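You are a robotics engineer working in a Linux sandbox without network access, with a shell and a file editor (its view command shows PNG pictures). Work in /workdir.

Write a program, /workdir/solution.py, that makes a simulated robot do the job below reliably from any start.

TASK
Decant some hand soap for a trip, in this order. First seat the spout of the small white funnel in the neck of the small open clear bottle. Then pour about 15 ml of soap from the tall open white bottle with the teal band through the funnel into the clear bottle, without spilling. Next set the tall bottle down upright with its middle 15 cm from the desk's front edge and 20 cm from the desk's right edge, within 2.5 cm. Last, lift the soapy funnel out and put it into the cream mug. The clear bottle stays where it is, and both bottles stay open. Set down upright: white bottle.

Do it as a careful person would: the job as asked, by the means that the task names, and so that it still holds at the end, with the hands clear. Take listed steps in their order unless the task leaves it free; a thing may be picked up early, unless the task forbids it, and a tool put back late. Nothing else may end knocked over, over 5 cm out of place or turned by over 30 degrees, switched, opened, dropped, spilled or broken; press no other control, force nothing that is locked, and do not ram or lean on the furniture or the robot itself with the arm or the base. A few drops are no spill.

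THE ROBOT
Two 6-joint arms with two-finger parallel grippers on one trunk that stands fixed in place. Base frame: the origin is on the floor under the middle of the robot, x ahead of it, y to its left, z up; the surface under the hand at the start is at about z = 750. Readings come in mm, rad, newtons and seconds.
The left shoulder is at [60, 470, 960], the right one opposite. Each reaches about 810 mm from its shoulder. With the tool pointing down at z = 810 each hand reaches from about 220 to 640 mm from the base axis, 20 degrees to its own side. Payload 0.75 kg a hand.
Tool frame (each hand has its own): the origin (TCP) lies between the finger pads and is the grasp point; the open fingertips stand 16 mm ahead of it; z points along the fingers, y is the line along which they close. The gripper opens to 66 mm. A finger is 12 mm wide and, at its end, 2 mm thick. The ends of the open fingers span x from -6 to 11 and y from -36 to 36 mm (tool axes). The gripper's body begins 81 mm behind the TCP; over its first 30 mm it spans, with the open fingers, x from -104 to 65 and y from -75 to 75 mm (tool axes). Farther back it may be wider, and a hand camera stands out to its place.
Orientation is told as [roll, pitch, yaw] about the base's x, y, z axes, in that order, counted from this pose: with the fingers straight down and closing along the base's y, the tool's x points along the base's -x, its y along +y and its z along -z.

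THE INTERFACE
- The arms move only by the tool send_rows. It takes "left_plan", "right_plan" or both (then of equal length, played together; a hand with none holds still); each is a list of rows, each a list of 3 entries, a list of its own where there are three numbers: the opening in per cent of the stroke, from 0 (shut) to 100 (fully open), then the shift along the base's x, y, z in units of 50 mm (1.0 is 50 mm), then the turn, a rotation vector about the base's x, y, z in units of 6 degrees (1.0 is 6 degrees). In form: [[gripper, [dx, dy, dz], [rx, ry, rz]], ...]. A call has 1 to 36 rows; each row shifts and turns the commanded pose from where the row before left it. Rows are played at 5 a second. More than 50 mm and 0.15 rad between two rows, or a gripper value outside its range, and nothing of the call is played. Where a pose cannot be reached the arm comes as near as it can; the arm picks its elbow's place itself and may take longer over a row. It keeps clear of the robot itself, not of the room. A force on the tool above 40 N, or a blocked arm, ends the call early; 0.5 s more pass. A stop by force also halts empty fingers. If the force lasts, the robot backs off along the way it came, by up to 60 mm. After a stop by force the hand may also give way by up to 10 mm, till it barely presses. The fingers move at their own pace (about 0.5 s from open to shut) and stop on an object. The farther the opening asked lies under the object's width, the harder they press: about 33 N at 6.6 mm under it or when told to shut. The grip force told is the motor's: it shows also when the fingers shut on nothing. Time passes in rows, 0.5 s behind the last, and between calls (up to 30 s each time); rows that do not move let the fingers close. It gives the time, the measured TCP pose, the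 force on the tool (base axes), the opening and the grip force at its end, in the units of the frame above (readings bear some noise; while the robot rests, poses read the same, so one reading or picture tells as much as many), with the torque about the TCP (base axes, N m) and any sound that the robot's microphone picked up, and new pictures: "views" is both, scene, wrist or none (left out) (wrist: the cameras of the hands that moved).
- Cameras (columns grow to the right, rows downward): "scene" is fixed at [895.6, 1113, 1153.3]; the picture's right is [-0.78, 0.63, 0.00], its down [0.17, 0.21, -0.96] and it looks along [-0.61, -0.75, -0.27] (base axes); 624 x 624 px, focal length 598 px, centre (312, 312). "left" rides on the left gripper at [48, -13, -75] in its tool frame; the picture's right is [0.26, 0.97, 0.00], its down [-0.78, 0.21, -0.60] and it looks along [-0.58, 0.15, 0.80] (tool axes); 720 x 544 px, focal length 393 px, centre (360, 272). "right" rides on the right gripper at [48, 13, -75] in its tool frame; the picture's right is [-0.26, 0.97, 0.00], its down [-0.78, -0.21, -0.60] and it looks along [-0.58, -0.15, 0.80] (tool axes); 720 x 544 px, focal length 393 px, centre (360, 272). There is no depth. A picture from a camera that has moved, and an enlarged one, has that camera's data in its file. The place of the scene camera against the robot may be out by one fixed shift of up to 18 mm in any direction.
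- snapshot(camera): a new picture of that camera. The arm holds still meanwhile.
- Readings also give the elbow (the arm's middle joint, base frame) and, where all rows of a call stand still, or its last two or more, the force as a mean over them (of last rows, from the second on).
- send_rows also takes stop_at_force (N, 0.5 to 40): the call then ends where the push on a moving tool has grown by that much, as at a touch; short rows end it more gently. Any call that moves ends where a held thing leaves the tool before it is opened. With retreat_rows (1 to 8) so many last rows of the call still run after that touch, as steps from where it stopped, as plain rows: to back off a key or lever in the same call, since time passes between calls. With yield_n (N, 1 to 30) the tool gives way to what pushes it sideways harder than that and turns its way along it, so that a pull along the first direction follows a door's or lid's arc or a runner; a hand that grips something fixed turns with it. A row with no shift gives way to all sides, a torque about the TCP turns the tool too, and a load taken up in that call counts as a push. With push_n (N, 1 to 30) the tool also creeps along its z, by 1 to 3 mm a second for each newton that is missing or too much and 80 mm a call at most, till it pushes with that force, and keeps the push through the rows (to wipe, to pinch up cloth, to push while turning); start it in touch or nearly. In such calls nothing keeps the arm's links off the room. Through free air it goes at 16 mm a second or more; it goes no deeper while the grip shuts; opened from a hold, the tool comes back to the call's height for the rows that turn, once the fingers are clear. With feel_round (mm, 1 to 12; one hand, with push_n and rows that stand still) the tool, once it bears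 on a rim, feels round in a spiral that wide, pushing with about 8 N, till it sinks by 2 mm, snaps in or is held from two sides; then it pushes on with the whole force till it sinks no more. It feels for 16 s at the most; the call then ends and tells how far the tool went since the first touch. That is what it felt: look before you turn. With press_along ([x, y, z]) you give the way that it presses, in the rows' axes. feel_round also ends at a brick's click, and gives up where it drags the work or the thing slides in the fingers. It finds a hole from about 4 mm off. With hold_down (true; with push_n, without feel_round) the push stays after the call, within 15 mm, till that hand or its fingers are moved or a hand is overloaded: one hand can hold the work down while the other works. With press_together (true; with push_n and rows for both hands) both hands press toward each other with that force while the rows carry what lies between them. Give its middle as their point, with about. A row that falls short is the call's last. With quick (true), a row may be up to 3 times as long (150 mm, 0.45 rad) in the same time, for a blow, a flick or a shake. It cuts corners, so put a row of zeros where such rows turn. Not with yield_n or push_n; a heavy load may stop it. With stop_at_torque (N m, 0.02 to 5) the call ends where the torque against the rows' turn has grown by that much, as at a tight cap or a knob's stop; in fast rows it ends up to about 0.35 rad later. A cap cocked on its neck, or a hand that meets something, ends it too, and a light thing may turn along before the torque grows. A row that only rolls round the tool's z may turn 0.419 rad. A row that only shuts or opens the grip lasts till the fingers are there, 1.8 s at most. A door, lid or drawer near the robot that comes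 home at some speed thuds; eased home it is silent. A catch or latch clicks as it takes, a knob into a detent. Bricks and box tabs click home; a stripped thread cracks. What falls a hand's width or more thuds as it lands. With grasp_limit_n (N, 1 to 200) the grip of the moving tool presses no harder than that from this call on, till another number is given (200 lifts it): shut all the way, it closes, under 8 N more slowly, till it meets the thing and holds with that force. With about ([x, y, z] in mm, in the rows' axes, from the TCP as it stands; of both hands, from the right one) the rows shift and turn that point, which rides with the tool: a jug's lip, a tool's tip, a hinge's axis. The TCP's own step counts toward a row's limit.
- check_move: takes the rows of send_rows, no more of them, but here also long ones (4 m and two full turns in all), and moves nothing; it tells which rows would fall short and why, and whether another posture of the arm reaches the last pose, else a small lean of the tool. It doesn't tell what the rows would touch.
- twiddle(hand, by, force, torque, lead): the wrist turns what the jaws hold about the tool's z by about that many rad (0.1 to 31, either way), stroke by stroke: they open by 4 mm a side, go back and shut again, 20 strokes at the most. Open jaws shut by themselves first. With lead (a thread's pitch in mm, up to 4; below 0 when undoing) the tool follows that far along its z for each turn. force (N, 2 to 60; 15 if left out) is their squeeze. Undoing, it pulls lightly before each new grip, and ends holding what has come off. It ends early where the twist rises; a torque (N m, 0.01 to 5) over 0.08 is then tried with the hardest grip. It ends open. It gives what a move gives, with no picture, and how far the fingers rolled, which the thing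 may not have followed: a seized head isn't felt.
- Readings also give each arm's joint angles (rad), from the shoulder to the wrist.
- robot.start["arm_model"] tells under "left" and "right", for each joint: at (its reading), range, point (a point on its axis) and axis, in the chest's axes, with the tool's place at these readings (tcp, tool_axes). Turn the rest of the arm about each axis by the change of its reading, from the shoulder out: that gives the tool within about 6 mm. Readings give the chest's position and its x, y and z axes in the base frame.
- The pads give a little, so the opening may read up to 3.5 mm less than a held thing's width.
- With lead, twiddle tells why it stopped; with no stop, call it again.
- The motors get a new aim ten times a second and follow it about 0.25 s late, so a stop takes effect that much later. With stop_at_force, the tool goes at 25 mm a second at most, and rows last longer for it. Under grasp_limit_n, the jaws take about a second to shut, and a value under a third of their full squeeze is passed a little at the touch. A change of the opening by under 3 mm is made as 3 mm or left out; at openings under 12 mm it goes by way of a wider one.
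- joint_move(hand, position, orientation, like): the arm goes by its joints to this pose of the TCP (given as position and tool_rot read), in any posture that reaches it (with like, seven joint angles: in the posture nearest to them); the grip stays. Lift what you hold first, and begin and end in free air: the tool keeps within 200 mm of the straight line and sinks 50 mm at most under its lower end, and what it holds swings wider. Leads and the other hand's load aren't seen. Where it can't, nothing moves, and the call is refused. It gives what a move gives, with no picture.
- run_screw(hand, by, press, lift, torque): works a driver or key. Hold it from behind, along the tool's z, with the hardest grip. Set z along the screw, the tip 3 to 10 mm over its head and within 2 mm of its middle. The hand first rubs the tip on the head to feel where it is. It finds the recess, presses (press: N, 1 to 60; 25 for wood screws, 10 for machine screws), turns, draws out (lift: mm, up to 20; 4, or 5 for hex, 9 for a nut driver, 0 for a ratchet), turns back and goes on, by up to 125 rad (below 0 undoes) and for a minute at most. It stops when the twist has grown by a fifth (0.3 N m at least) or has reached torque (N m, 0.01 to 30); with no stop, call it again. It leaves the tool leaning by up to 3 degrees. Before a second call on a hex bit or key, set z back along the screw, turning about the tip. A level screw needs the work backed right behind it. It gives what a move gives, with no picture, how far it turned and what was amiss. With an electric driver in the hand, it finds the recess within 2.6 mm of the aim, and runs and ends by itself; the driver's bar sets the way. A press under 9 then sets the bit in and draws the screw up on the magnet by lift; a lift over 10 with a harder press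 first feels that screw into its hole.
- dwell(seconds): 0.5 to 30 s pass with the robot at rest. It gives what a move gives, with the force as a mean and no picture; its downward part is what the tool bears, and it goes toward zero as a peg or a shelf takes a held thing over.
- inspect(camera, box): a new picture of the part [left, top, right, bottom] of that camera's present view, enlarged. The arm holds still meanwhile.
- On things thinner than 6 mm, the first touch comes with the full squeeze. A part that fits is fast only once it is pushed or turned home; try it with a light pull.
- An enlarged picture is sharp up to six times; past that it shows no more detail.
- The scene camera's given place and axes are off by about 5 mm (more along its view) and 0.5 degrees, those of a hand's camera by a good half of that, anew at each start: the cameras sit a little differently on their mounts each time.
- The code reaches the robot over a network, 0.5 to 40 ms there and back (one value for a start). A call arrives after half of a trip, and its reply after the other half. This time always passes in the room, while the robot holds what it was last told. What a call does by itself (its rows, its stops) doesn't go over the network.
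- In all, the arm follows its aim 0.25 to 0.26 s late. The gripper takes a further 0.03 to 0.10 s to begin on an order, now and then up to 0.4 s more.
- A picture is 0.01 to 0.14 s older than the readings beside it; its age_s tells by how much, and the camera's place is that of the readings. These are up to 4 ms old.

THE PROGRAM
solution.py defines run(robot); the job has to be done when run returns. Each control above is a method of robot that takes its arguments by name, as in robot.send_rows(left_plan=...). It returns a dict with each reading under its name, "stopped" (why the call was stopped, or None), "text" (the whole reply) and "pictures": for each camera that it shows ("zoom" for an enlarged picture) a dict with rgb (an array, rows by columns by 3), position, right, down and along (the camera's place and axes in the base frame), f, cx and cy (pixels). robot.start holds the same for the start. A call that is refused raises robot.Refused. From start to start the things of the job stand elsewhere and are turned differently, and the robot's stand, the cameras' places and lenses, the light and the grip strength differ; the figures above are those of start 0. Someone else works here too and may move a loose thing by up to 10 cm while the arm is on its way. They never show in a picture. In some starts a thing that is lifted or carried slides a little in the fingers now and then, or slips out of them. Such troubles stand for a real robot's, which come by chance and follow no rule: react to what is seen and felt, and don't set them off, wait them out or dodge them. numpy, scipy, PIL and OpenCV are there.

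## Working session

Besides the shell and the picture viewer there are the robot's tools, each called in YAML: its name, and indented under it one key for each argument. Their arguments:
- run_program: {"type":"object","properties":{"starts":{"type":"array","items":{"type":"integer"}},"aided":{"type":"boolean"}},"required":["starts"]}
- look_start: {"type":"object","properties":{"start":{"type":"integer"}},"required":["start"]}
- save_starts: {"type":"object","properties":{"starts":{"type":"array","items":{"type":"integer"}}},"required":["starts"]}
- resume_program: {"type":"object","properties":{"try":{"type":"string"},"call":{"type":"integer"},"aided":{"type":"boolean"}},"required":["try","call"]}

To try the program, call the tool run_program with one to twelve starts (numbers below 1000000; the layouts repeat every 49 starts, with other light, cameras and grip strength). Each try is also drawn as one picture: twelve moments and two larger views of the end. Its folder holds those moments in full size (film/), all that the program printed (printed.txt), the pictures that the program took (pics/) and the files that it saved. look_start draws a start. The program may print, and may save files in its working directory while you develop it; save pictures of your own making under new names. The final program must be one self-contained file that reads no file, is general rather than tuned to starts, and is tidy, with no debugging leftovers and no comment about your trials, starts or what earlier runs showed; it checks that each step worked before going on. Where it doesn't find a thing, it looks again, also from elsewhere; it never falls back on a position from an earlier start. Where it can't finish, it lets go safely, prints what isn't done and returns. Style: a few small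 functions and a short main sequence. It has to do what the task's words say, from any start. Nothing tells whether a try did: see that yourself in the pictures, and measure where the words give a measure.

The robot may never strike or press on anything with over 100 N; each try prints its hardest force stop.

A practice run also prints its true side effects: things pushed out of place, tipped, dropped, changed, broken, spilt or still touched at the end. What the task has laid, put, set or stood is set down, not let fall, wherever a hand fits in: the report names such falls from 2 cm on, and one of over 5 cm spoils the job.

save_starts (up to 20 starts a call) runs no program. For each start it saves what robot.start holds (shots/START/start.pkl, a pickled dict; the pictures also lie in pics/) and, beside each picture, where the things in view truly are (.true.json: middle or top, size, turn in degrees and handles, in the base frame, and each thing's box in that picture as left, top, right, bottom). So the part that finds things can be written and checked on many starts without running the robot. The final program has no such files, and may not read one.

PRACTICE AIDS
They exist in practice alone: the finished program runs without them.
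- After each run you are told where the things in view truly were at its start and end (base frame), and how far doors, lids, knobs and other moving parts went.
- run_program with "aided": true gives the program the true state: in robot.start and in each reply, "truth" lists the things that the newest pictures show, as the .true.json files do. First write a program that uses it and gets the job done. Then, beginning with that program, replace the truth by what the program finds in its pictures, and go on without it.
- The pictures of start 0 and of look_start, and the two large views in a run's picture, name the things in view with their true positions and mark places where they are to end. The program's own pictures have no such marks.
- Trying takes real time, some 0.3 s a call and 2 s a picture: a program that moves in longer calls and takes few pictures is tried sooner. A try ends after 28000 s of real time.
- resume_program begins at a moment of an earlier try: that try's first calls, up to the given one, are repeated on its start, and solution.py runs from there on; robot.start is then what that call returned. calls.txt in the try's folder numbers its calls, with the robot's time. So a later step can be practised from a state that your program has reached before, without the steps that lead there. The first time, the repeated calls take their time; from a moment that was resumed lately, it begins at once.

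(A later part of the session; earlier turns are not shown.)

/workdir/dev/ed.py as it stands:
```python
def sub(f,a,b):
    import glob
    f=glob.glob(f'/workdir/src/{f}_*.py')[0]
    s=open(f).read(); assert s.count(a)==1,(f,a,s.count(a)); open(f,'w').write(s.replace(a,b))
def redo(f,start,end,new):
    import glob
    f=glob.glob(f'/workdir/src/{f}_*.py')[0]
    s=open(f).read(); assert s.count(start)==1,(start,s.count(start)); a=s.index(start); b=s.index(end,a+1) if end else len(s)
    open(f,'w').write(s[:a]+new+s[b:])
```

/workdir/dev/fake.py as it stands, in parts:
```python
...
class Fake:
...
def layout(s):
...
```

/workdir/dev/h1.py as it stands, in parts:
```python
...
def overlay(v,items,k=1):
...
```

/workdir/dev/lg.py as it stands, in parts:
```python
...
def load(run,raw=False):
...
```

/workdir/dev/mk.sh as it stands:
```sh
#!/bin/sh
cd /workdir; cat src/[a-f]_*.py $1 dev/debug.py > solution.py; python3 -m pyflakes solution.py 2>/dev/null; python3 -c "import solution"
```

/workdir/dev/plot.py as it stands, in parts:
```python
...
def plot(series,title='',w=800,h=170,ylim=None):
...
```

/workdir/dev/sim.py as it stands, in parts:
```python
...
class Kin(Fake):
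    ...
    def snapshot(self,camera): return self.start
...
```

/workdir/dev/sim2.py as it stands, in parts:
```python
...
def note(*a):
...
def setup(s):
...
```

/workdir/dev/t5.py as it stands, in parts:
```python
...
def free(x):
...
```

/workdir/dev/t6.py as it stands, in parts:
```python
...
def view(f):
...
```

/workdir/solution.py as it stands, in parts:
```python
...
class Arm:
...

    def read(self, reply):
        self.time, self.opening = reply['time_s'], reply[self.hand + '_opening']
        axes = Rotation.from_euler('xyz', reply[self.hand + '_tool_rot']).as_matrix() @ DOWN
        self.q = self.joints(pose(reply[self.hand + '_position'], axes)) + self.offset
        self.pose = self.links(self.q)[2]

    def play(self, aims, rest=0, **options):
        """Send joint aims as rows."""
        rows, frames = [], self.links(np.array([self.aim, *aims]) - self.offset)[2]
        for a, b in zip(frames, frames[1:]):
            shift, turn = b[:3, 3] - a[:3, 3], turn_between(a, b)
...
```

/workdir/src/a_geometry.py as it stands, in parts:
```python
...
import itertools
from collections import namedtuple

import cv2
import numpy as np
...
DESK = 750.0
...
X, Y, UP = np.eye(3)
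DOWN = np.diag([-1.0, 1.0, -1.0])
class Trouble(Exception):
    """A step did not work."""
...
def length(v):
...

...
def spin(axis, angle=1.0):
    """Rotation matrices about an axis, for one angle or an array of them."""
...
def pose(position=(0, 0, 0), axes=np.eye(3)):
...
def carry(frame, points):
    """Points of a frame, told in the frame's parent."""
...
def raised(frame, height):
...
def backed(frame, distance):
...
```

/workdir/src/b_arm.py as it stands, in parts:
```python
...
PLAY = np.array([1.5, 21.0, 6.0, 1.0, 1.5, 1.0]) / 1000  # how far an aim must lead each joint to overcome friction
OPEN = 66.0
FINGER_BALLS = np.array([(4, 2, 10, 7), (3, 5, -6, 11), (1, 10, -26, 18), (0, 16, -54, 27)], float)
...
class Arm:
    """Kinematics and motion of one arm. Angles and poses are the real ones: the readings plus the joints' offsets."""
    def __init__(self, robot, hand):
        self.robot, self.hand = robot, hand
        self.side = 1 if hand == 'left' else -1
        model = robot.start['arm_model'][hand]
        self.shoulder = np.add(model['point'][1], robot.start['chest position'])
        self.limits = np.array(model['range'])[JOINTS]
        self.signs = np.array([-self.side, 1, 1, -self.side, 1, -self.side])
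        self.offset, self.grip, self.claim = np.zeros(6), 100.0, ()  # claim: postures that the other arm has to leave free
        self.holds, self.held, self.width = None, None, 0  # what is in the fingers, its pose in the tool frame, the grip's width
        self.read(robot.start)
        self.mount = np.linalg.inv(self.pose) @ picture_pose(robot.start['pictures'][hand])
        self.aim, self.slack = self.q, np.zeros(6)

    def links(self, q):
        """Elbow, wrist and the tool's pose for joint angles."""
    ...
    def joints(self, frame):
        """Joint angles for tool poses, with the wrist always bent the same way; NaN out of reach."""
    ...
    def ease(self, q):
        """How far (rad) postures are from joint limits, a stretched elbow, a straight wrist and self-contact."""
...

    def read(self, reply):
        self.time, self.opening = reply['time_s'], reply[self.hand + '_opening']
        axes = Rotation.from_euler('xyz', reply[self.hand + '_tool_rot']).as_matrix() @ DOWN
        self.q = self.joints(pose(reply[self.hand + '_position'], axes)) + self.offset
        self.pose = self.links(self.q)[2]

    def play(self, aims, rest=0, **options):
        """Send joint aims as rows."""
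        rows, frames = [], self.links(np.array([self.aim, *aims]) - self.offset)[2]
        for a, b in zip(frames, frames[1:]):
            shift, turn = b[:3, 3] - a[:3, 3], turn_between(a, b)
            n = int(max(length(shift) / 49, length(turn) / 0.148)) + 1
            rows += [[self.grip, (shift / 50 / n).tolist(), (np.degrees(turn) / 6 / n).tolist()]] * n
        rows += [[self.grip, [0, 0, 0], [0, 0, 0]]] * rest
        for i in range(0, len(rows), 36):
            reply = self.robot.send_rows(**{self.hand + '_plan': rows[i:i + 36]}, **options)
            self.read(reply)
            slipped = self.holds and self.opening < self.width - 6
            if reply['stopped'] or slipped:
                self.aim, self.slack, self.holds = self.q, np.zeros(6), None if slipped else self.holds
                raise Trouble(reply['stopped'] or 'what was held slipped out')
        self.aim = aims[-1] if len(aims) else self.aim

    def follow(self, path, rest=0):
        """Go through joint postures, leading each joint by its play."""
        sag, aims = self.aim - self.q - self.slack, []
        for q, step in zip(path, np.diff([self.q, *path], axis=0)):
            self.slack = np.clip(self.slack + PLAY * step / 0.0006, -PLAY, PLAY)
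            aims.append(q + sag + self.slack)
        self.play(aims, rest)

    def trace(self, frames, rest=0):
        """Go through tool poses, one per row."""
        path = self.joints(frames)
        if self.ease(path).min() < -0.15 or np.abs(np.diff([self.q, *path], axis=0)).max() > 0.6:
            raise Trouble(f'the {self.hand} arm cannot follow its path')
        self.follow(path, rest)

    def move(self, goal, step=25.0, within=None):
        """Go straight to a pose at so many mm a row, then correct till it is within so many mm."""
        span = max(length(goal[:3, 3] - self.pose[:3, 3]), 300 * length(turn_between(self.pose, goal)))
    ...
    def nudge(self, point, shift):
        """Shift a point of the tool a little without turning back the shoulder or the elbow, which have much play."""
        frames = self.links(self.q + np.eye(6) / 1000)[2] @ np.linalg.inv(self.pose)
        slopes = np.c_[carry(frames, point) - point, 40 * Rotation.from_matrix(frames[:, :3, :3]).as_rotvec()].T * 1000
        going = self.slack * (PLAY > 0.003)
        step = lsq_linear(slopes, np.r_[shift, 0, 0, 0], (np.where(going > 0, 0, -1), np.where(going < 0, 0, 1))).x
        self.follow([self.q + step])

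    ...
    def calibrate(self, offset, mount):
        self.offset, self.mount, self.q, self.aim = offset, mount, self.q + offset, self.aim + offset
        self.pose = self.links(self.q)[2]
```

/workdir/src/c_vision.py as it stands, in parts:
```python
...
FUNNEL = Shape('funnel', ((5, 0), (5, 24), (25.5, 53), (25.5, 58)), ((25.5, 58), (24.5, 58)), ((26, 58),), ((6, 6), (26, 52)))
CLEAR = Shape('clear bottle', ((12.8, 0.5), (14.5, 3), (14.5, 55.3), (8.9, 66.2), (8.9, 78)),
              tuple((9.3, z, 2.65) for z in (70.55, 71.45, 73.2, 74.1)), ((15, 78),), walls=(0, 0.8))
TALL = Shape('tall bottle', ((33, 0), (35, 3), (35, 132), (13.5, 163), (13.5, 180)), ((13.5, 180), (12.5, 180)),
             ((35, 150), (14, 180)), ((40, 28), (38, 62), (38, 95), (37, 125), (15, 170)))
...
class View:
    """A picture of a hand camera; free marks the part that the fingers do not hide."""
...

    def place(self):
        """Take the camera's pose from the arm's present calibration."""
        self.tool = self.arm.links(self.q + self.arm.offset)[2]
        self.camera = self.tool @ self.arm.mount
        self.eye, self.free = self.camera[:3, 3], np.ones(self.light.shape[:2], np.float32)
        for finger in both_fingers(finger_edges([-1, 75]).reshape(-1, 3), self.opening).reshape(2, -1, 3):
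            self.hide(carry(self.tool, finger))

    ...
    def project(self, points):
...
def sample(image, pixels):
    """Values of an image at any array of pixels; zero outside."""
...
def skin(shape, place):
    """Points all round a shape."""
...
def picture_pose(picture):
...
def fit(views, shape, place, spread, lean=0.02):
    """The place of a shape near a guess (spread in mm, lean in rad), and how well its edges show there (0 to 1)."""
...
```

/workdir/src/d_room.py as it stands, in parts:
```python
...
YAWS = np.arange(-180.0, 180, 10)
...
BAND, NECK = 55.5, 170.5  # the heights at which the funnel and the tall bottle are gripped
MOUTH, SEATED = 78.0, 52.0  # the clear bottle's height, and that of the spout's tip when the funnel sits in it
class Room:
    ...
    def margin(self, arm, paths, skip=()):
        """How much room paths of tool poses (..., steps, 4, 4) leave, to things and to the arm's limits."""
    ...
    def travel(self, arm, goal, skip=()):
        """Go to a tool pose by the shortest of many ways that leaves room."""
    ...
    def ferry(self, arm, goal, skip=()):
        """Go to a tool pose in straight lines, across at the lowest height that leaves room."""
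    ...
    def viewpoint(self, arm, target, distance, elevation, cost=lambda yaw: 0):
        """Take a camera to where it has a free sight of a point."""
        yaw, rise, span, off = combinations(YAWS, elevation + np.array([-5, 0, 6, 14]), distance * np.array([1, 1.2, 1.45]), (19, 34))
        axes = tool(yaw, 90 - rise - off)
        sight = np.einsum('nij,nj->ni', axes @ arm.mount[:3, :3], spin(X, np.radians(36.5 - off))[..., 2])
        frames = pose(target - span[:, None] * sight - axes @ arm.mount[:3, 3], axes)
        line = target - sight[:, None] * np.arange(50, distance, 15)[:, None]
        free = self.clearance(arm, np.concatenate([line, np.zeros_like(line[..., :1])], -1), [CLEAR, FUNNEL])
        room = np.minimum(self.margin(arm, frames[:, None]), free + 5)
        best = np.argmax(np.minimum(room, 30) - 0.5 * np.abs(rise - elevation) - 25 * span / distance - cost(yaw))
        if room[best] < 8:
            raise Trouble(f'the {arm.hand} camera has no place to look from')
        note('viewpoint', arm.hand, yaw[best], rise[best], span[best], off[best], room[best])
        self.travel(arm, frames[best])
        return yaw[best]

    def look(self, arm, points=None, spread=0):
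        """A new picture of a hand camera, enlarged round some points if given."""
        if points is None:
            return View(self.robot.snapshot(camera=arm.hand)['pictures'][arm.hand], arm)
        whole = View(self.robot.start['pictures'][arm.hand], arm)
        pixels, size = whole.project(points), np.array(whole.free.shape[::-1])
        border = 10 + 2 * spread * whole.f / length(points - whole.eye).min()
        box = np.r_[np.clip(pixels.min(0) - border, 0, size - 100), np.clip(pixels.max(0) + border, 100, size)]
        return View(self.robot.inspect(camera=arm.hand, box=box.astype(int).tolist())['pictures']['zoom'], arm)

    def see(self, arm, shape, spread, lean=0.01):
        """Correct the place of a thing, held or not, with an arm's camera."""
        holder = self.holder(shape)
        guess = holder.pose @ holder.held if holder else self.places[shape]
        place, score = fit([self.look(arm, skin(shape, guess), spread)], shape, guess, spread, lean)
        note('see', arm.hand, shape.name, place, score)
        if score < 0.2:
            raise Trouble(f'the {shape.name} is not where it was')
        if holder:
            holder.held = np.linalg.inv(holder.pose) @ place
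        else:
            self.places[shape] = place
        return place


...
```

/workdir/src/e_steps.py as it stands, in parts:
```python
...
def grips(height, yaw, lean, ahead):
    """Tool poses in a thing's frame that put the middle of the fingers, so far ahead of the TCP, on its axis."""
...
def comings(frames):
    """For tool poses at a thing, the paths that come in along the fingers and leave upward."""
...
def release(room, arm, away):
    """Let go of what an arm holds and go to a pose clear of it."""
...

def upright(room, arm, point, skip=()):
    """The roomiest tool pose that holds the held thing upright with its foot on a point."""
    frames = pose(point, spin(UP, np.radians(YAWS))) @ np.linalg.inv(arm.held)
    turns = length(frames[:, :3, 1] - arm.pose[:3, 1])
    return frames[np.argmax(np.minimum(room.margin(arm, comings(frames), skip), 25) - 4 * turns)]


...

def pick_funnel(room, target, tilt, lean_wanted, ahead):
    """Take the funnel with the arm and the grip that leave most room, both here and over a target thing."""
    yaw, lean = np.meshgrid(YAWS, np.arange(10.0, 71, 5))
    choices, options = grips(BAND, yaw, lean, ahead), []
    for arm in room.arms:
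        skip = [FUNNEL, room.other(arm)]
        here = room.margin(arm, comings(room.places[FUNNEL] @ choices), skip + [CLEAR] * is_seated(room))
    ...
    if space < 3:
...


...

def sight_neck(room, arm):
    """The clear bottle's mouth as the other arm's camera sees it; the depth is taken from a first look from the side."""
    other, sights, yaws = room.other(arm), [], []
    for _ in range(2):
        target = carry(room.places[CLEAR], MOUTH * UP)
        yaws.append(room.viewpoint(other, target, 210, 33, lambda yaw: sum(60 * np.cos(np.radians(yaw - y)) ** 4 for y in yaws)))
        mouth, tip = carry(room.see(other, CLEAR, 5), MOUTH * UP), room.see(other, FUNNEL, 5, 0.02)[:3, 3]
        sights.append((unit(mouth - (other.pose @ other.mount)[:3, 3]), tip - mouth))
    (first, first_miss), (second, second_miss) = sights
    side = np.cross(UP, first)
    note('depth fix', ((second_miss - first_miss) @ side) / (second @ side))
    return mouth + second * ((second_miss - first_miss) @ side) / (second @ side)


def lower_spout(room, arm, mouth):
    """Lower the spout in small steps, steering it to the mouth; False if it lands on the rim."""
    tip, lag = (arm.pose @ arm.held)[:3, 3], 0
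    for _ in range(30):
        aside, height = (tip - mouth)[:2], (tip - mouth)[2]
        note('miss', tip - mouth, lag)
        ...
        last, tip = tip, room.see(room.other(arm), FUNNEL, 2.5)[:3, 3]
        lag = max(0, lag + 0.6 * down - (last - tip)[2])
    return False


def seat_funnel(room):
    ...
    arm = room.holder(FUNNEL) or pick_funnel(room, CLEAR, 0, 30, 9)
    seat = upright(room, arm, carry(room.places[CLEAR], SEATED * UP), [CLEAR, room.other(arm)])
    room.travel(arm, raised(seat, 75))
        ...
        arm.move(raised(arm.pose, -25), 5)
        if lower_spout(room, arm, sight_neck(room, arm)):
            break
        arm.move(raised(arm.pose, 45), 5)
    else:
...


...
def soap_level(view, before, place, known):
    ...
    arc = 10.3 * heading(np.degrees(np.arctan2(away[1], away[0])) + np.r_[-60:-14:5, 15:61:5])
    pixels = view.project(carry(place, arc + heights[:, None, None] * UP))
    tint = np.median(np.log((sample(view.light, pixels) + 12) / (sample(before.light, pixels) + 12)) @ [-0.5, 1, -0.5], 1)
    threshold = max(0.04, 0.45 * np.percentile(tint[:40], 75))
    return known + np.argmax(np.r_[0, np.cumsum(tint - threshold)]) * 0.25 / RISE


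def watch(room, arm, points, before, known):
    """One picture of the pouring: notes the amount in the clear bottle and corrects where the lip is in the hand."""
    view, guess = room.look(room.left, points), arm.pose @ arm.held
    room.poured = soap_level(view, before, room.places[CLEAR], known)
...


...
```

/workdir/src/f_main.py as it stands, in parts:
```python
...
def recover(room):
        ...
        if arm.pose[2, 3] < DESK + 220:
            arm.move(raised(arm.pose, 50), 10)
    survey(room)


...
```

View /workdir/dev/m.png

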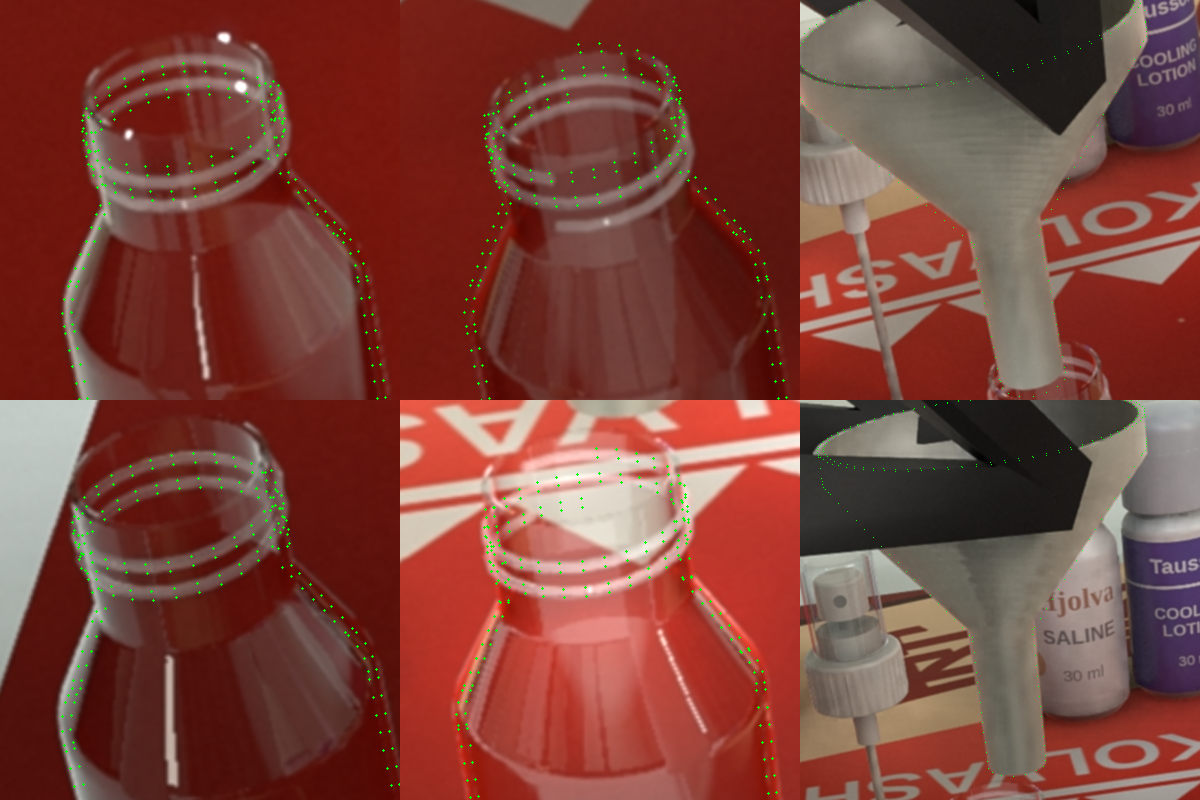

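```bash
cd /workdir/dev; cat > p11.py <<'E'
exec(open('/workdir/dev/lg.py').read())
np.set_printoptions(precision=2)
ims=[]
def fix(v,s):
    nom=Arm(Fake(s%49),v.arm.hand)
    v.q=v.arm.joints(picture_pose(v.l['pic'])@np.linalg.inv(nom.mount)); v.place(); return v
for run,calls,tips in (('028_start3',(50,51,53,54),([500,-23,842],[496,-29,844])),('028_start3',(80,81,83,84),([500,-20,845],[495,-21,842])),('028_start12',(51,52,55,56),([516,-133,842],[513,-132,840])),('028_start12',(62,63,65,66),([522,-130,854],[520,-130,854]))):
    s,arms,V=load(run); b1,f1,b2,f2=[fix([v for v in V if v.call==c][0],s) for c in calls]
    t1,t2=[fit([f],FUNNEL,pose(t),5,.03)[0][:3,3] for f,t in zip((f1,f2),tips)]
    t1=t1-[0,0,{50:1,80:2,51:3,62:2}[calls[0]]]
    b1.camera=pose(t2-t1)@b1.camera; b1.eye=b1.camera[:3,3]
    P=pose(layout(s)['clear']); o=[]; R=[]
    for d,a in (([0,0,0],0),([4,-3,2],1),([-3,-4,-3],2),([-3,4,3],3),([0,0,0],4),([0,0,0],5)):
        p,sc=fit([b1,b2],CLEAR,pose(d)@P@pose(axes=spin(UP,a*np.pi/3)),5,0.012); o.append(f'{t2-carry(p,78*UP)} {sc:.2f}'); R.append((p,sc))
    print(*o); p=max(R,key=lambda t:t[1])[0]
    for v in (b1,b2):
        v.light*=1.4; cx,cy=v.project(carry(p,64*UP)).astype(int); k=2
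        im=overlay(v,[(CLEAR,p)],k); im=cv2.copyMakeBorder(im,300,300,300,300,0); ims.append(im[int(cy*k)+130:int(cy*k)+470,int(cx*k)+130:int(cx*k)+470][::-1,::-1])
cv2.imwrite('dev/m.png',np.vstack([np.hstack(ims[:4]),np.hstack(ims[4:])]))
E
python3 p11.py
```

```text
[ 0.94 -2.49 14.76] 0.36 [ 0.91 -2.79 14.51] 0.36 [ 1.07 -2.41 15.03] 0.35 [ 0.86 -2.56 14.87] 0.37 [ 0.97 -2.66 14.37] 0.36 [ 0.94 -2.76 14.24] 0.37
[ 0.93  5.78 11.7 ] 0.36 [ 0.81  5.7  11.3 ] 0.36 [ 1.36  5.75 11.89] 0.35 [ 1.27  5.7  12.38] 0.36 [ 0.87  5.91 11.7 ] 0.36 [ 0.94  5.73 11.88] 0.37
[-5.74 -4.06 10.54] 0.41 [-5.96 -3.72 10.34] 0.42 [-6.01 -3.58 10.  ] 0.41 [-5.74 -4.16 10.54] 0.41 [-5.86 -3.97 10.62] 0.41 [-5.84 -4.16 10.49] 0.39
[ 0.71 -1.91 25.12] 0.43 [ 0.73 -1.7  24.54] 0.43 [ 0.71 -1.82 24.21] 0.43 [ 0.72 -1.91 23.78] 0.42 [ 0.71 -1.84 24.2 ] 0.41 [ 0.84 -1.73 24.09] 0.40
```

View /workdir/dev/m.png

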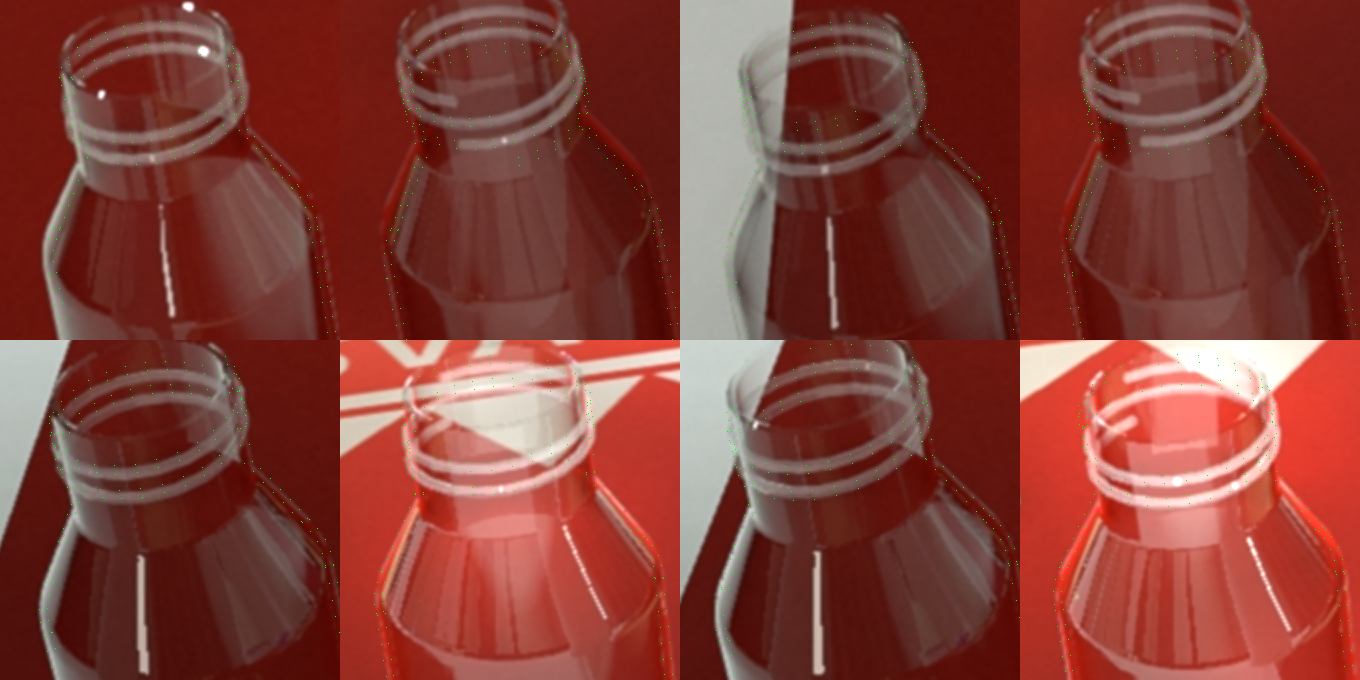

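```bash
cd /workdir/dev; cat > p12.py <<'E'
exec(open('/workdir/dev/p11.py').read().split("for run,calls")[0])
D=[]
for run,calls,tips in (('028_start3',(50,51,53,54),([500,-23,842],[496,-29,844])),('028_start3',(80,81,83,84),([500,-20,845],[495,-21,842])),('028_start12',(51,52,55,56),([516,-133,842],[513,-132,840])),('028_start12',(62,63,65,66),([522,-130,854],[520,-130,854]))):
    s,arms,V=load(run); b1,f1,b2,f2=[fix([v for v in V if v.call==c][0],s) for c in calls]
    t1,t2=[fit([f],FUNNEL,pose(t),5,.03)[0][:3,3] for f,t in zip((f1,f2),tips)]
    t1=t1-[0,0,{50:1,80:2,51:3,62:2}[calls[0]]]
    b1.camera=pose(t2-t1)@b1.camera; b1.eye=b1.camera[:3,3]
    p=max((fit([b1,b2],CLEAR,pose(layout(s)['clear'],spin(UP,a)),5,0.012) for a in range(6)),key=lambda t:t[1])[0]
    D+=[(b1,p),(b2,p)]
# edge strength as a function of radius, each side, at the triangulated depth
from plot import plot
rows=[]
for z0,z1,r0,r1 in ((8,50,11.5,16),(67,70,6.5,11)):
    S=[]
    for v,p in D:
        e=carry(np.linalg.inv(p),v.eye); a=np.arctan2(e[1],e[0]); d=length(e[:2]); r=np.arange(r0,r1,.05)[None]; z=np.linspace(z0,z1,40)[:,None]
        for sg in(-1,1):
            ang=a+sg*np.arccos(r/d); pts=np.stack(np.broadcast_arrays(r*np.cos(ang),r*np.sin(ang),z),-1)
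            im=sample(v.light,v.project(carry(p,pts.reshape(-1,3))).reshape(pts.shape[:2]+(2,))).mean((0,2)); S.append((r[0],im-im[-1]))
    rows.append(np.hstack([plot(S[i:i+4],'pair %d'%(i//4),w=380,h=260) for i in range(0,16,4)]))
cv2.imwrite('dev/m.png',np.vstack(rows))
E
python3 p12.py
```

```text
(no output)
```

View /workdir/dev/m.png

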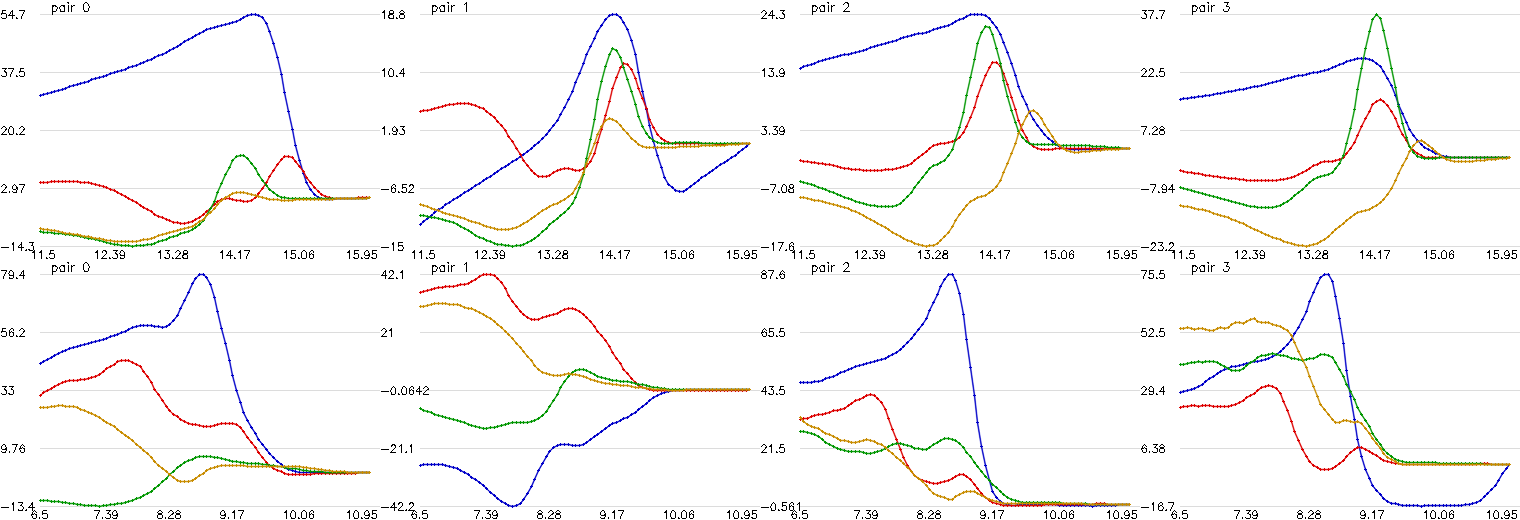

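```bash
cd /workdir; PYTHONPATH=dev python3 - <<'E'
from ed import *
sub('c','(14.5, 3), (14.5, 55.3), (8.9, 66.2), (8.9, 78)','(14.55, 3), (14.55, 55.3), (9, 66.2), (9, 78)')
sub('c','walls=(0, 0.8)','walls=(0, 0.55)')
sub('b','''        self.mount = np.linalg.inv(self.pose) @ picture_pose(robot.start['pictures'][hand])
        self.aim, self.slack = self.q, np.zeros(6)
''','''        self.mount = self.told_mount = np.linalg.inv(self.pose) @ picture_pose(robot.start['pictures'][hand])
        self.aim, self.arrived, self.slack = self.q, self.q, np.zeros(6)
''')
redo('b','    def read(self','    def play','''    def read(self, reply, picture=None):
        """Take the arm's state from a reply; a picture of its camera tells the pose more finely."""
        self.time, self.opening = reply['time_s'], reply[self.hand + '_opening']
        axes = Rotation.from_euler('xyz', reply[self.hand + '_tool_rot']).as_matrix() @ DOWN
        frame = picture_pose(picture) @ np.linalg.inv(self.told_mount) if picture else pose(reply[self.hand + '_position'], axes)
        self.q = self.joints(frame) + self.offset
        self.pose = self.links(self.q)[2]

''')
sub('b','''                self.aim, self.slack, self.holds = self.q, np.zeros(6), None if slipped else self.holds
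''','''                self.aim, self.arrived, self.slack = self.q, self.q, np.zeros(6)
                self.holds = None if slipped else self.holds
''')
redo('b','    def follow(self','    def trace','''    def follow(self, path, rest=0):
        """Go through joint postures, leading each joint by its play. At rest, the joints creep and use some of it up."""
        self.slack = np.clip(self.slack - (self.q - self.arrived) * LOOSE, -PLAY, PLAY)
        sag, aims = self.aim - self.q - self.slack, []
        for q, step in zip(path, np.diff([self.q, *path], axis=0)):
            self.slack = np.clip(self.slack + PLAY * step / 0.0006, -PLAY, PLAY)
            aims.append(q + sag + self.slack)
        self.play(aims, rest)
        self.arrived = self.q

    def settle(self):
        """Take the lead off the joints, so that they creep no more."""
        lead, self.slack = self.slack, np.zeros(6)
        self.play([self.aim - lead], 3)
        self.arrived = self.q

''')
sub('b','self.slack * (PLAY > 0.003)','self.slack * LOOSE')
sub('b','OPEN = 66.0','LOOSE = PLAY > 0.003\nOPEN = 66.0')
sub('b','''        self.offset, self.mount, self.q, self.aim = offset, mount, self.q + offset, self.aim + offset
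''','''        self.offset, self.mount = offset, mount
        self.q, self.aim, self.arrived = self.q + offset, self.aim + offset, self.arrived + offset
''')
redo('d','    def look(self','    def see(','''    def look(self, arm, points=None, spread=0):
        """A new picture of a hand camera, enlarged round some points if given."""
        if points is None:
            reply = self.robot.snapshot(camera=arm.hand)
        else:
            whole = View(self.robot.start['pictures'][arm.hand], arm)
            pixels, size = whole.project(points), np.array(whole.free.shape[::-1])
            border = 10 + 2 * spread * whole.f / length(points - whole.eye).min()
            box = np.r_[np.clip(pixels.min(0) - border, 0, size - 100), np.clip(pixels.max(0) + border, 100, size)]
            reply = self.robot.inspect(camera=arm.hand, box=box.astype(int).tolist())
        picture = reply['pictures'][arm.hand if points is None else 'zoom']
        arm.read(reply, picture)
        self.other(arm).read(reply)
        return View(picture, arm)

    def place_of(self, shape):
        holder = self.holder(shape)
        return holder.pose @ holder.held if holder else self.places[shape]

''')
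sub('d','''        holder = self.holder(shape)
        guess = holder.pose @ holder.held if holder else self.places[shape]
        place, score = fit([self.look(arm, skin(shape, guess), spread)], shape, guess, spread, lean)
''','''        view, holder = self.look(arm, skin(shape, self.place_of(shape)), spread), self.holder(shape)
        place, score = fit([view], shape, self.place_of(shape), spread, lean)
''')
sub('d','''        self.travel(arm, frames[best])
''','''        self.travel(arm, frames[best])
        arm.settle()
''')
redo('e','def upright(','def pick_funnel','''def upright(room, arm, point, turns, skip=()):
    """Of some turns (degrees from the arm's own heading), the roomiest tool pose that stands the held thing on a point."""
    pointing, away = arm.held[2, :2] - arm.held[0, :2], point - arm.shoulder
    yaws = np.radians(turns) + np.arctan2(away[1], away[0]) - np.arctan2(pointing[1], pointing[0])
    frames = pose(point, spin(UP, yaws)) @ np.linalg.inv(arm.held)
    return frames[np.argmax(np.minimum(room.margin(arm, comings(frames), skip), 25) - np.abs(turns) / 30)]


def stand(room, arm, point):
    """Stand what an arm holds on the desk."""
    room.ferry(arm, upright(room, arm, np.r_[point[:2], DESK + 45], np.arange(-90, -29, 5)))
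    axes = room.see(arm, arm.holds, 3, 0.04)[:3, :3]
    arm.move(pose(np.r_[point[:2], DESK + 20], axes) @ np.linalg.inv(arm.held), 8, within=3)
    arm.move(raised(arm.pose, -25), 3)
    release(room, arm, raised(backed(arm.pose, 70), 10))


''')
sub('e','arm.held[2, :2] - arm.held[0, :2]','arm.held[2, :2] - arm.held[0, :2]')
redo('e','def sight_neck','def lower_spout','''def sight_neck(room, arm):
    """The clear bottle's mouth, from two views of the other arm that the funnel's tip ties together."""
    other, views, tips, yaws = room.other(arm), [], [], []
    for _ in range(2):
        target = carry(room.places[CLEAR], MOUTH * UP)
        yaws.append(room.viewpoint(other, target, 210, 33, lambda yaw: sum(60 * np.cos(np.radians(yaw - y)) ** 4 for y in yaws)))
        views.append(room.look(other, skin(CLEAR, room.places[CLEAR]), 5))
        tips.append(room.see(other, FUNNEL, 5, 0.02)[:3, 3])
    views[0].place(tips[1] - tips[0])
    fits = [fit(views, CLEAR, room.places[CLEAR] @ pose(axes=spin(UP, turn)), 5, 0.012) for turn in range(6)]
    place, score = max(fits, key=lambda found: found[1])
    note('neck', place, score, tips[1] - tips[0])
    if score < 0.2:
        raise Trouble('the clear bottle is not where it was')
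    room.places[CLEAR] = place
    return carry(place, MOUTH * UP)


''')
sub('c','''    def place(self):
        """Take the camera's pose from the arm's present calibration."""
        self.tool = self.arm.links(self.q + self.arm.offset)[2]
''','''    def place(self, shift=(0, 0, 0)):
        """Take the camera's pose from the arm's present calibration."""
        self.tool = pose(shift) @ self.arm.links(self.q + self.arm.offset)[2]
''')
sub('e','''        lag = max(0, lag + 0.6 * down - (last - tip)[2])
''','''        lag = max(0, lag + 0.6 * down - (last - tip)[2]) * (height < 4)
''')
redo('e','    seat = upright(room','        if lower_spout','''    over = raised(upright(room, arm, carry(room.places[CLEAR], SEATED * UP), YAWS, [CLEAR, room.other(arm)]), 46)
    room.travel(arm, raised(over, 20))
    for _ in range(4):
        arm.move(over, 6, within=3)
        arm.settle()
''')
sub('e','arm.move(raised(arm.pose, 45), 5)','arm.move(raised(arm.pose, 25), 5)')
sub('f','''            arm.move(raised(arm.pose, 50), 10)
''','''            with suppress(Trouble):
                arm.move(raised(arm.pose, 50), 10)
''')
sub('a','from collections import namedtuple\n','from collections import namedtuple\nfrom contextlib import suppress\n')
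sub('e','''    pixels = view.project(carry(place, arc + heights[:, None, None] * UP))
    tint = np.median(np.log((sample(view.light, pixels) + 12) / (sample(before.light, pixels) + 12)) @ [-0.5, 1, -0.5], 1)
''','''    now, then = (sample(v.light, v.project(carry(place, arc + heights[:, None, None] * UP))) + 12 for v in (view, before))
    tint = np.median(np.log(now / then) @ [-0.5, 1, -0.5], 1)
''')
sub('e','view, guess = room.look(room.left, points), arm.pose @ arm.held','view, guess = room.look(room.left, points), room.place_of(TALL)')
E
grep -n "STOPPED\|TROUBLE" runs/028_start3/notes.txt | head -3; grep -B6 -m1 TROUBLE runs/028_start3/notes.txt; sh dev/mk.sh; cd dev; time python3 sim2.py 0 3 8 12 15 21 23 27 44 | sed 's/v [rl] [-0-9]* [0-9]* [0-9]*|//g'
```

```text
123:111 TROUBLE seat_funnel the left arm cannot follow its path
124:111 TROUBLE seat_funnel the left arm cannot follow its path
125:111 TROUBLE seat_funnel the left arm cannot follow its path
109 see right funnel [496.1 -21.  841.8] ax[ 2.8 -5.1] 0.43
109 depth fix -10.78
109 miss [-0.1  6.7 10.3] 0
110       true funnel [494.0, -23.0, 869.0] 2
111 see right funnel [495.1 -26.2 842.9] ax[ 1.7 -4.2] 0.42
111 miss [-1.1  1.5 11.4] 4.28
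111 TROUBLE seat_funnel the left arm cannot follow its path
0 funnel  l 30 45 20|tall gr 10 25|plan po 95 28|funnel  l 40 45 25|plan mu -50 25 20 20
3 funnel  l 30 30 12|tall gr 10 25|plan po 95 28|funnel  l 60 30 25|plan mu -40 10 20 20
8 funnel  l 20 45 25|tall gr 10 25|plan po 95 28|funnel  l 20 45 25|plan mu -50 25 20 20
12 funnel  l 0 65 25|tall gr 10 25|plan po 95 28|funnel  l 0 70 25|plan mu -80 50 20 20
15 funnel  l 40 30 24|tall gr 10 25|plan po 95 28|funnel  l 40 30 24|plan mu -60 10 20 20
21 funnel  r 50 30 21|tall gr 10 25|plan po 95 28|funnel  r -30 50 25|plan mu 60 50 0 20
23 funnel  l -130 60 10|tall gr 10 25|plan po 95 28|funnel  r -50 30 25|plan mu 50 30 0 20
27 funnel  l -110 40 25|tall gr 10 25|plan po 95 28|funnel  l -110 40 25|plan mu -60 20 20 20
44 funnel  l 0 50 25|tall gr 10 25|plan po 95 28|funnel  l 0 50 25|plan mu -50 30 20 20
real	0m43.280s
user	0m38.619s
sys	0m4.827s
```

```bash
cd /workdir/dev; cat > q3.py <<'E'
exec(open('/workdir/dev/sim2.py').read().split("if __name__=='__main__':\n  for")[0])
np.set_printoptions(precision=0)
room=setup(3); arm=room.left; print(np.degrees(arm.limits).T)
for yaw in range(-110,11,20):
    f=raised(pose([496,-21,802])@grips(BAND,yaw,30,9),np.array([0,40,85,110])); q=arm.joints(f)
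    print(yaw,100*arm.ease(q),np.degrees(q[1]),np.degrees(q[2]))
E
python3 q3.py
```

```text
[[-175. -104.    2. -175. -105. -175.]
 [ 175.   70.  178.  175.  126.  175.]]
-110 [-100. -100. -100. -100.] [ 40.  nan  nan  70. 150.  -0.] [ 40.  nan  nan  70. 150.  -0.]
-90 [  -7.  -18. -100. -100.] [ 42.  57.  31.  23.  72. -52.] [ 42.  nan  nan  48. 150.  -0.]
-70 [ 17.  10.  -3. -14.] [ 45.  49.  47.  15.  57. -30.] [ 45.  48.  40.  14.  65. -28.]
-50 [25. 18.  7. -2.] [48. 46. 52.  1. 52. -2.] [48. 45. 45.  1. 59. -2.]
-30 [ 20.  13.   0. -11.] [ 52.  48.  48. -13.  56.  26.] [ 52.  48.  41. -12.  63.  24.]
-10 [  -1.  -11.  -35. -100.] [ 55.  55.  35. -22.  69.  49.] [ 55.  58.  21. -21.  79.  45.]
10 [-100. -100. -100. -100.] [ 57.  nan  nan -67. 150.  -0.] [ 57.  nan  nan -67. 150.  -0.]
```

run_program:
  starts: [3,12]
  aided: true

```text
start 3: the program crashed; ended at 14 s after 8 calls; force stops 0; side effects: none; picture: runs/029_start3/film.png
truly, at the start (base frame, mm): small funnel middle [432.0, 57.0, 779.0], turned 1.0 degrees; travel spray bottle middle [496.0, -21.0, 789.0], turned 145.0 degrees; soap refill bottle middle [425.0, -87.0, 840.0], turned 92.0 degrees; desk front top [320.0, 280.0, 750.0], turned -90.0 degrees; mug middle [352.0, 178.0, 797.0], turned -112.0 degrees; clear sprayer hood middle [620.0, 1.0, 836.0], turned -90.0 degrees; sprayer button middle [620.0, 1.0, 837.0], slid to -0.0 (shut 0.0, open 4.0); sprayer top middle [620.0, 1.0, 790.0], turned -90.0 degrees; refill cap middle [500.0, -230.0, 759.0], turned -90.0 degrees; crumpled tissue middle [622.0, 319.0, 757.0], its own corners [[555.0, 332.0, 760.0], [608.0, 255.0, 758.0], [688.0, 299.0, 756.0], [653.0, 386.0, 755.0]], 74% lying open
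truly, at the end (base frame, mm): small funnel middle [432.0, 57.0, 779.0], turned 1.0 degrees; travel spray bottle middle [496.0, -21.0, 789.0], turned 145.0 degrees; soap refill bottle middle [425.0, -87.0, 840.0], turned 92.0 degrees; desk front top [320.0, 280.0, 750.0], turned -90.0 degrees; mug middle [352.0, 178.0, 797.0], turned -112.0 degrees; clear sprayer hood middle [620.0, 1.0, 836.0], turned -90.0 degrees; sprayer button middle [620.0, 1.0, 837.0], slid to -0.0 (shut 0.0, open 4.0); sprayer top middle [620.0, 1.0, 790.0], turned -90.0 degrees; right desk drawer middle [390.0, -3.0, 649.0], slid to 0.0 (shut 0.0, open 350.0)
truly, parts that move: sprayer button slides from 0 (shut) to 4 (open) mm: -0 at the start, -0 to -0 on the way, -0 at the end; right desk drawer slides from 0 (shut) to 350 (open) mm: 0 at the start, 0 to 0 on the way, 0 at the end
Traceback (most recent call last):
  File "solution.py", line 1035, in run
    try: _run(Spy(robot))
         ~~~~^^^^^^^^^^^^
  File "solution.py", line 997, in run
    persist(room, step)
    ~~~~~~~^^^^^^^^^^^^
  File "solution.py", line 985, in persist
    recover(room)
    ~~~~~~~^^^^^^
  File "solution.py", line 977, in recover
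    survey(room)
    ~~~~~~^^^^^^
  File "solution.py", line 649, in survey
    views.append(room.look(arm))
                 ~~~~~~~~~^^^^^
  File "solution.py", line 607, in look
    arm.read(reply, picture)
    ~~~~~~~~^^^^^^^^^^^^^^^^
  File "solution.py", line 163, in read
    self.time, self.opening = reply['time_s'], reply[self.hand + '_opening']
                              ~~~~~^^^^^^^^^^
KeyError: 'time_s'

start 12: the program crashed; ended at 14 s after 8 calls; force stops 0; side effects: none; picture: runs/029_start12/film.png
truly, at the start (base frame, mm): small funnel middle [441.0, 48.0, 779.0], turned -56.0 degrees; travel spray bottle middle [522.0, -127.0, 789.0], turned 31.0 degrees; soap refill bottle middle [433.0, -214.0, 840.0], turned -59.0 degrees; desk front top [320.0, 180.0, 750.0], turned -90.0 degrees; mug middle [262.0, 233.0, 797.0], turned -52.0 degrees; refill cap middle [500.0, -330.0, 759.0], turned -90.0 degrees; clear sprayer hood middle [620.0, -99.0, 836.0], turned -90.0 degrees; sprayer button middle [620.0, -99.0, 837.0], slid to -0.0 (shut 0.0, open 4.0); hand soap pump middle [726.0, -286.0, 937.0], slid to -0.0 (shut 0.0, open 13.0); sprayer top middle [620.0, -100.0, 790.0], turned -90.0 degrees
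truly, at the end (base frame, mm): small funnel middle [441.0, 48.0, 779.0], turned -56.0 degrees; travel spray bottle middle [522.0, -127.0, 789.0], turned 31.0 degrees; soap refill bottle middle [433.0, -214.0, 840.0], turned -59.0 degrees; desk front top [320.0, 180.0, 750.0], turned -90.0 degrees; mug middle [262.0, 233.0, 797.0], turned -52.0 degrees; clear sprayer hood middle [620.0, -99.0, 836.0], turned -90.0 degrees; sprayer button middle [620.0, -99.0, 837.0], slid to -0.0 (shut 0.0, open 4.0); refill cap middle [500.0, -330.0, 759.0], turned -90.0 degrees; sprayer top middle [620.0, -100.0, 790.0], turned -90.0 degrees; right desk drawer middle [390.0, -103.0, 649.0], slid to 0.0 (shut 0.0, open 350.0); crumpled tissue middle [622.0, 219.0, 757.0], its own corners [[555.0, 232.0, 760.0], [608.0, 155.0, 758.0], [688.0, 199.0, 756.0], [653.0, 286.0, 755.0]], 74% lying open
truly, parts that move: sprayer button slides from 0 (shut) to 4 (open) mm: -0 at the start, -0 to -0 on the way, -0 at the end; hand soap pump slides from 0 (shut) to 13 (open) mm: -0 at the start, -0 to -0 on the way, -0 at the end; right desk drawer slides from 0 (shut) to 350 (open) mm: 0 at the start, 0 to 0 on the way, 0 at the end
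Traceback (most recent call last):
  File "solution.py", line 1035, in run
    try: _run(Spy(robot))
         ~~~~^^^^^^^^^^^^
  File "solution.py", line 997, in run
    persist(room, step)
    ~~~~~~~^^^^^^^^^^^^
  File "solution.py", line 985, in persist
    recover(room)
    ~~~~~~~^^^^^^
  File "solution.py", line 977, in recover
    survey(room)
    ~~~~~~^^^^^^
  File "solution.py", line 649, in survey
    views.append(room.look(arm))
                 ~~~~~~~~~^^^^^
  File "solution.py", line 607, in look
    arm.read(reply, picture)
    ~~~~~~~~^^^^^^^^^^^^^^^^
  File "solution.py", line 163, in read
    self.time, self.opening = reply['time_s'], reply[self.hand + '_opening']
                              ~~~~~^^^^^^^^^^
KeyError: 'time_s'
```

```bash
cd /workdir; PYTHONPATH=dev python3 - <<'E'
from ed import *
redo('b','    def read(self','    def play','''    def read(self, reply):
        self.time, self.opening = reply['time_s'], reply[self.hand + '_opening']
        axes = Rotation.from_euler('xyz', reply[self.hand + '_tool_rot']).as_matrix() @ DOWN
        self.locate(pose(reply[self.hand + '_position'], axes))

    def locate(self, told):
        self.q = self.joints(told) + self.offset
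        self.pose = self.links(self.q)[2]

''')
sub('d','''        arm.read(reply, picture)
        self.other(arm).read(reply)
''','''        arm.locate(picture_pose(picture) @ np.linalg.inv(arm.told_mount))
''')
E
sh dev/mk.sh; wc -l solution.py src/*
```

```text
  1036 solution.py
    87 src/a_geometry.py
   154 src/b_arm.py
   259 src/c_vision.py
   173 src/d_room.py
   288 src/e_steps.py
    41 src/f_main.py
  2038 total
```

run_program:
  starts: [3]
  aided: true

```text
start 3: the program ran to its end; ended at 778 s after 428 calls; force stops 0; side effects: none; picture: runs/030_start3/film.png
truly, at the start (base frame, mm): small funnel middle [432.0, 57.0, 779.0], turned 1.0 degrees; travel spray bottle middle [496.0, -21.0, 789.0], turned 145.0 degrees; soap refill bottle middle [425.0, -87.0, 840.0], turned 92.0 degrees; desk front top [320.0, 280.0, 750.0], turned -90.0 degrees; mug middle [352.0, 178.0, 797.0], turned -112.0 degrees; clear sprayer hood middle [620.0, 1.0, 836.0], turned -90.0 degrees; sprayer button middle [620.0, 1.0, 837.0], slid to -0.0 (shut 0.0, open 4.0); sprayer top middle [620.0, 1.0, 790.0], turned -90.0 degrees; refill cap middle [500.0, -230.0, 759.0], turned -90.0 degrees; crumpled tissue middle [622.0, 319.0, 757.0], its own corners [[555.0, 332.0, 760.0], [608.0, 255.0, 758.0], [688.0, 299.0, 756.0], [653.0, 386.0, 755.0]], 74% lying open
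truly, at the end (base frame, mm): small funnel middle [496.0, -21.0, 831.0], turned -107.0 degrees; travel spray bottle middle [496.0, -21.0, 789.0], turned 145.0 degrees; soap refill bottle middle [425.0, -87.0, 840.0], turned 92.0 degrees; desk front top [320.0, 280.0, 750.0], turned -90.0 degrees; mug middle [352.0, 178.0, 797.0], turned -112.0 degrees; refill cap middle [500.0, -230.0, 759.0], turned -90.0 degrees; clear sprayer hood middle [620.0, 1.0, 836.0], turned -90.0 degrees; sprayer button middle [620.0, 1.0, 837.0], slid to -0.0 (shut 0.0, open 4.0); sprayer top middle [620.0, 1.0, 790.0], turned -90.0 degrees; right desk drawer middle [390.0, -3.0, 649.0], slid to 0.0 (shut 0.0, open 350.0); pointed cap middle [727.0, -65.0, 841.0], turned -90.0 degrees; hand soap pump middle [726.0, -186.0, 937.0], slid to -0.0 (shut 0.0, open 13.0); round cap middle [733.0, -99.0, 829.0], turned -82.0 degrees; hand soap bottle collar middle [734.0, -193.0, 836.0], turned -132.0 degrees; saline bottle middle [727.0, -65.0, 787.0], turned -90.0 degrees; cooling lotion bottle middle [733.0, -99.0, 788.0], turned -82.0 degrees
truly, parts that move: sprayer button slides from 0 (shut) to 4 (open) mm: -0 at the start, -0 to -0 on the way, -0 at the end; right desk drawer slides from 0 (shut) to 350 (open) mm: 0 at the start, 0 to 0 on the way, 0 at the end; hand soap pump slides from 0 (shut) to 13 (open) mm: -0 at the start, -0 to -0 on the way, -0 at the end
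pour: the tall bottle is not where it was
pour: cannot find the clear bottle
pour: cannot find the clear bottle
pour: cannot find the clear bottle
pour: the tall bottle is not where it was
not done: pour
```

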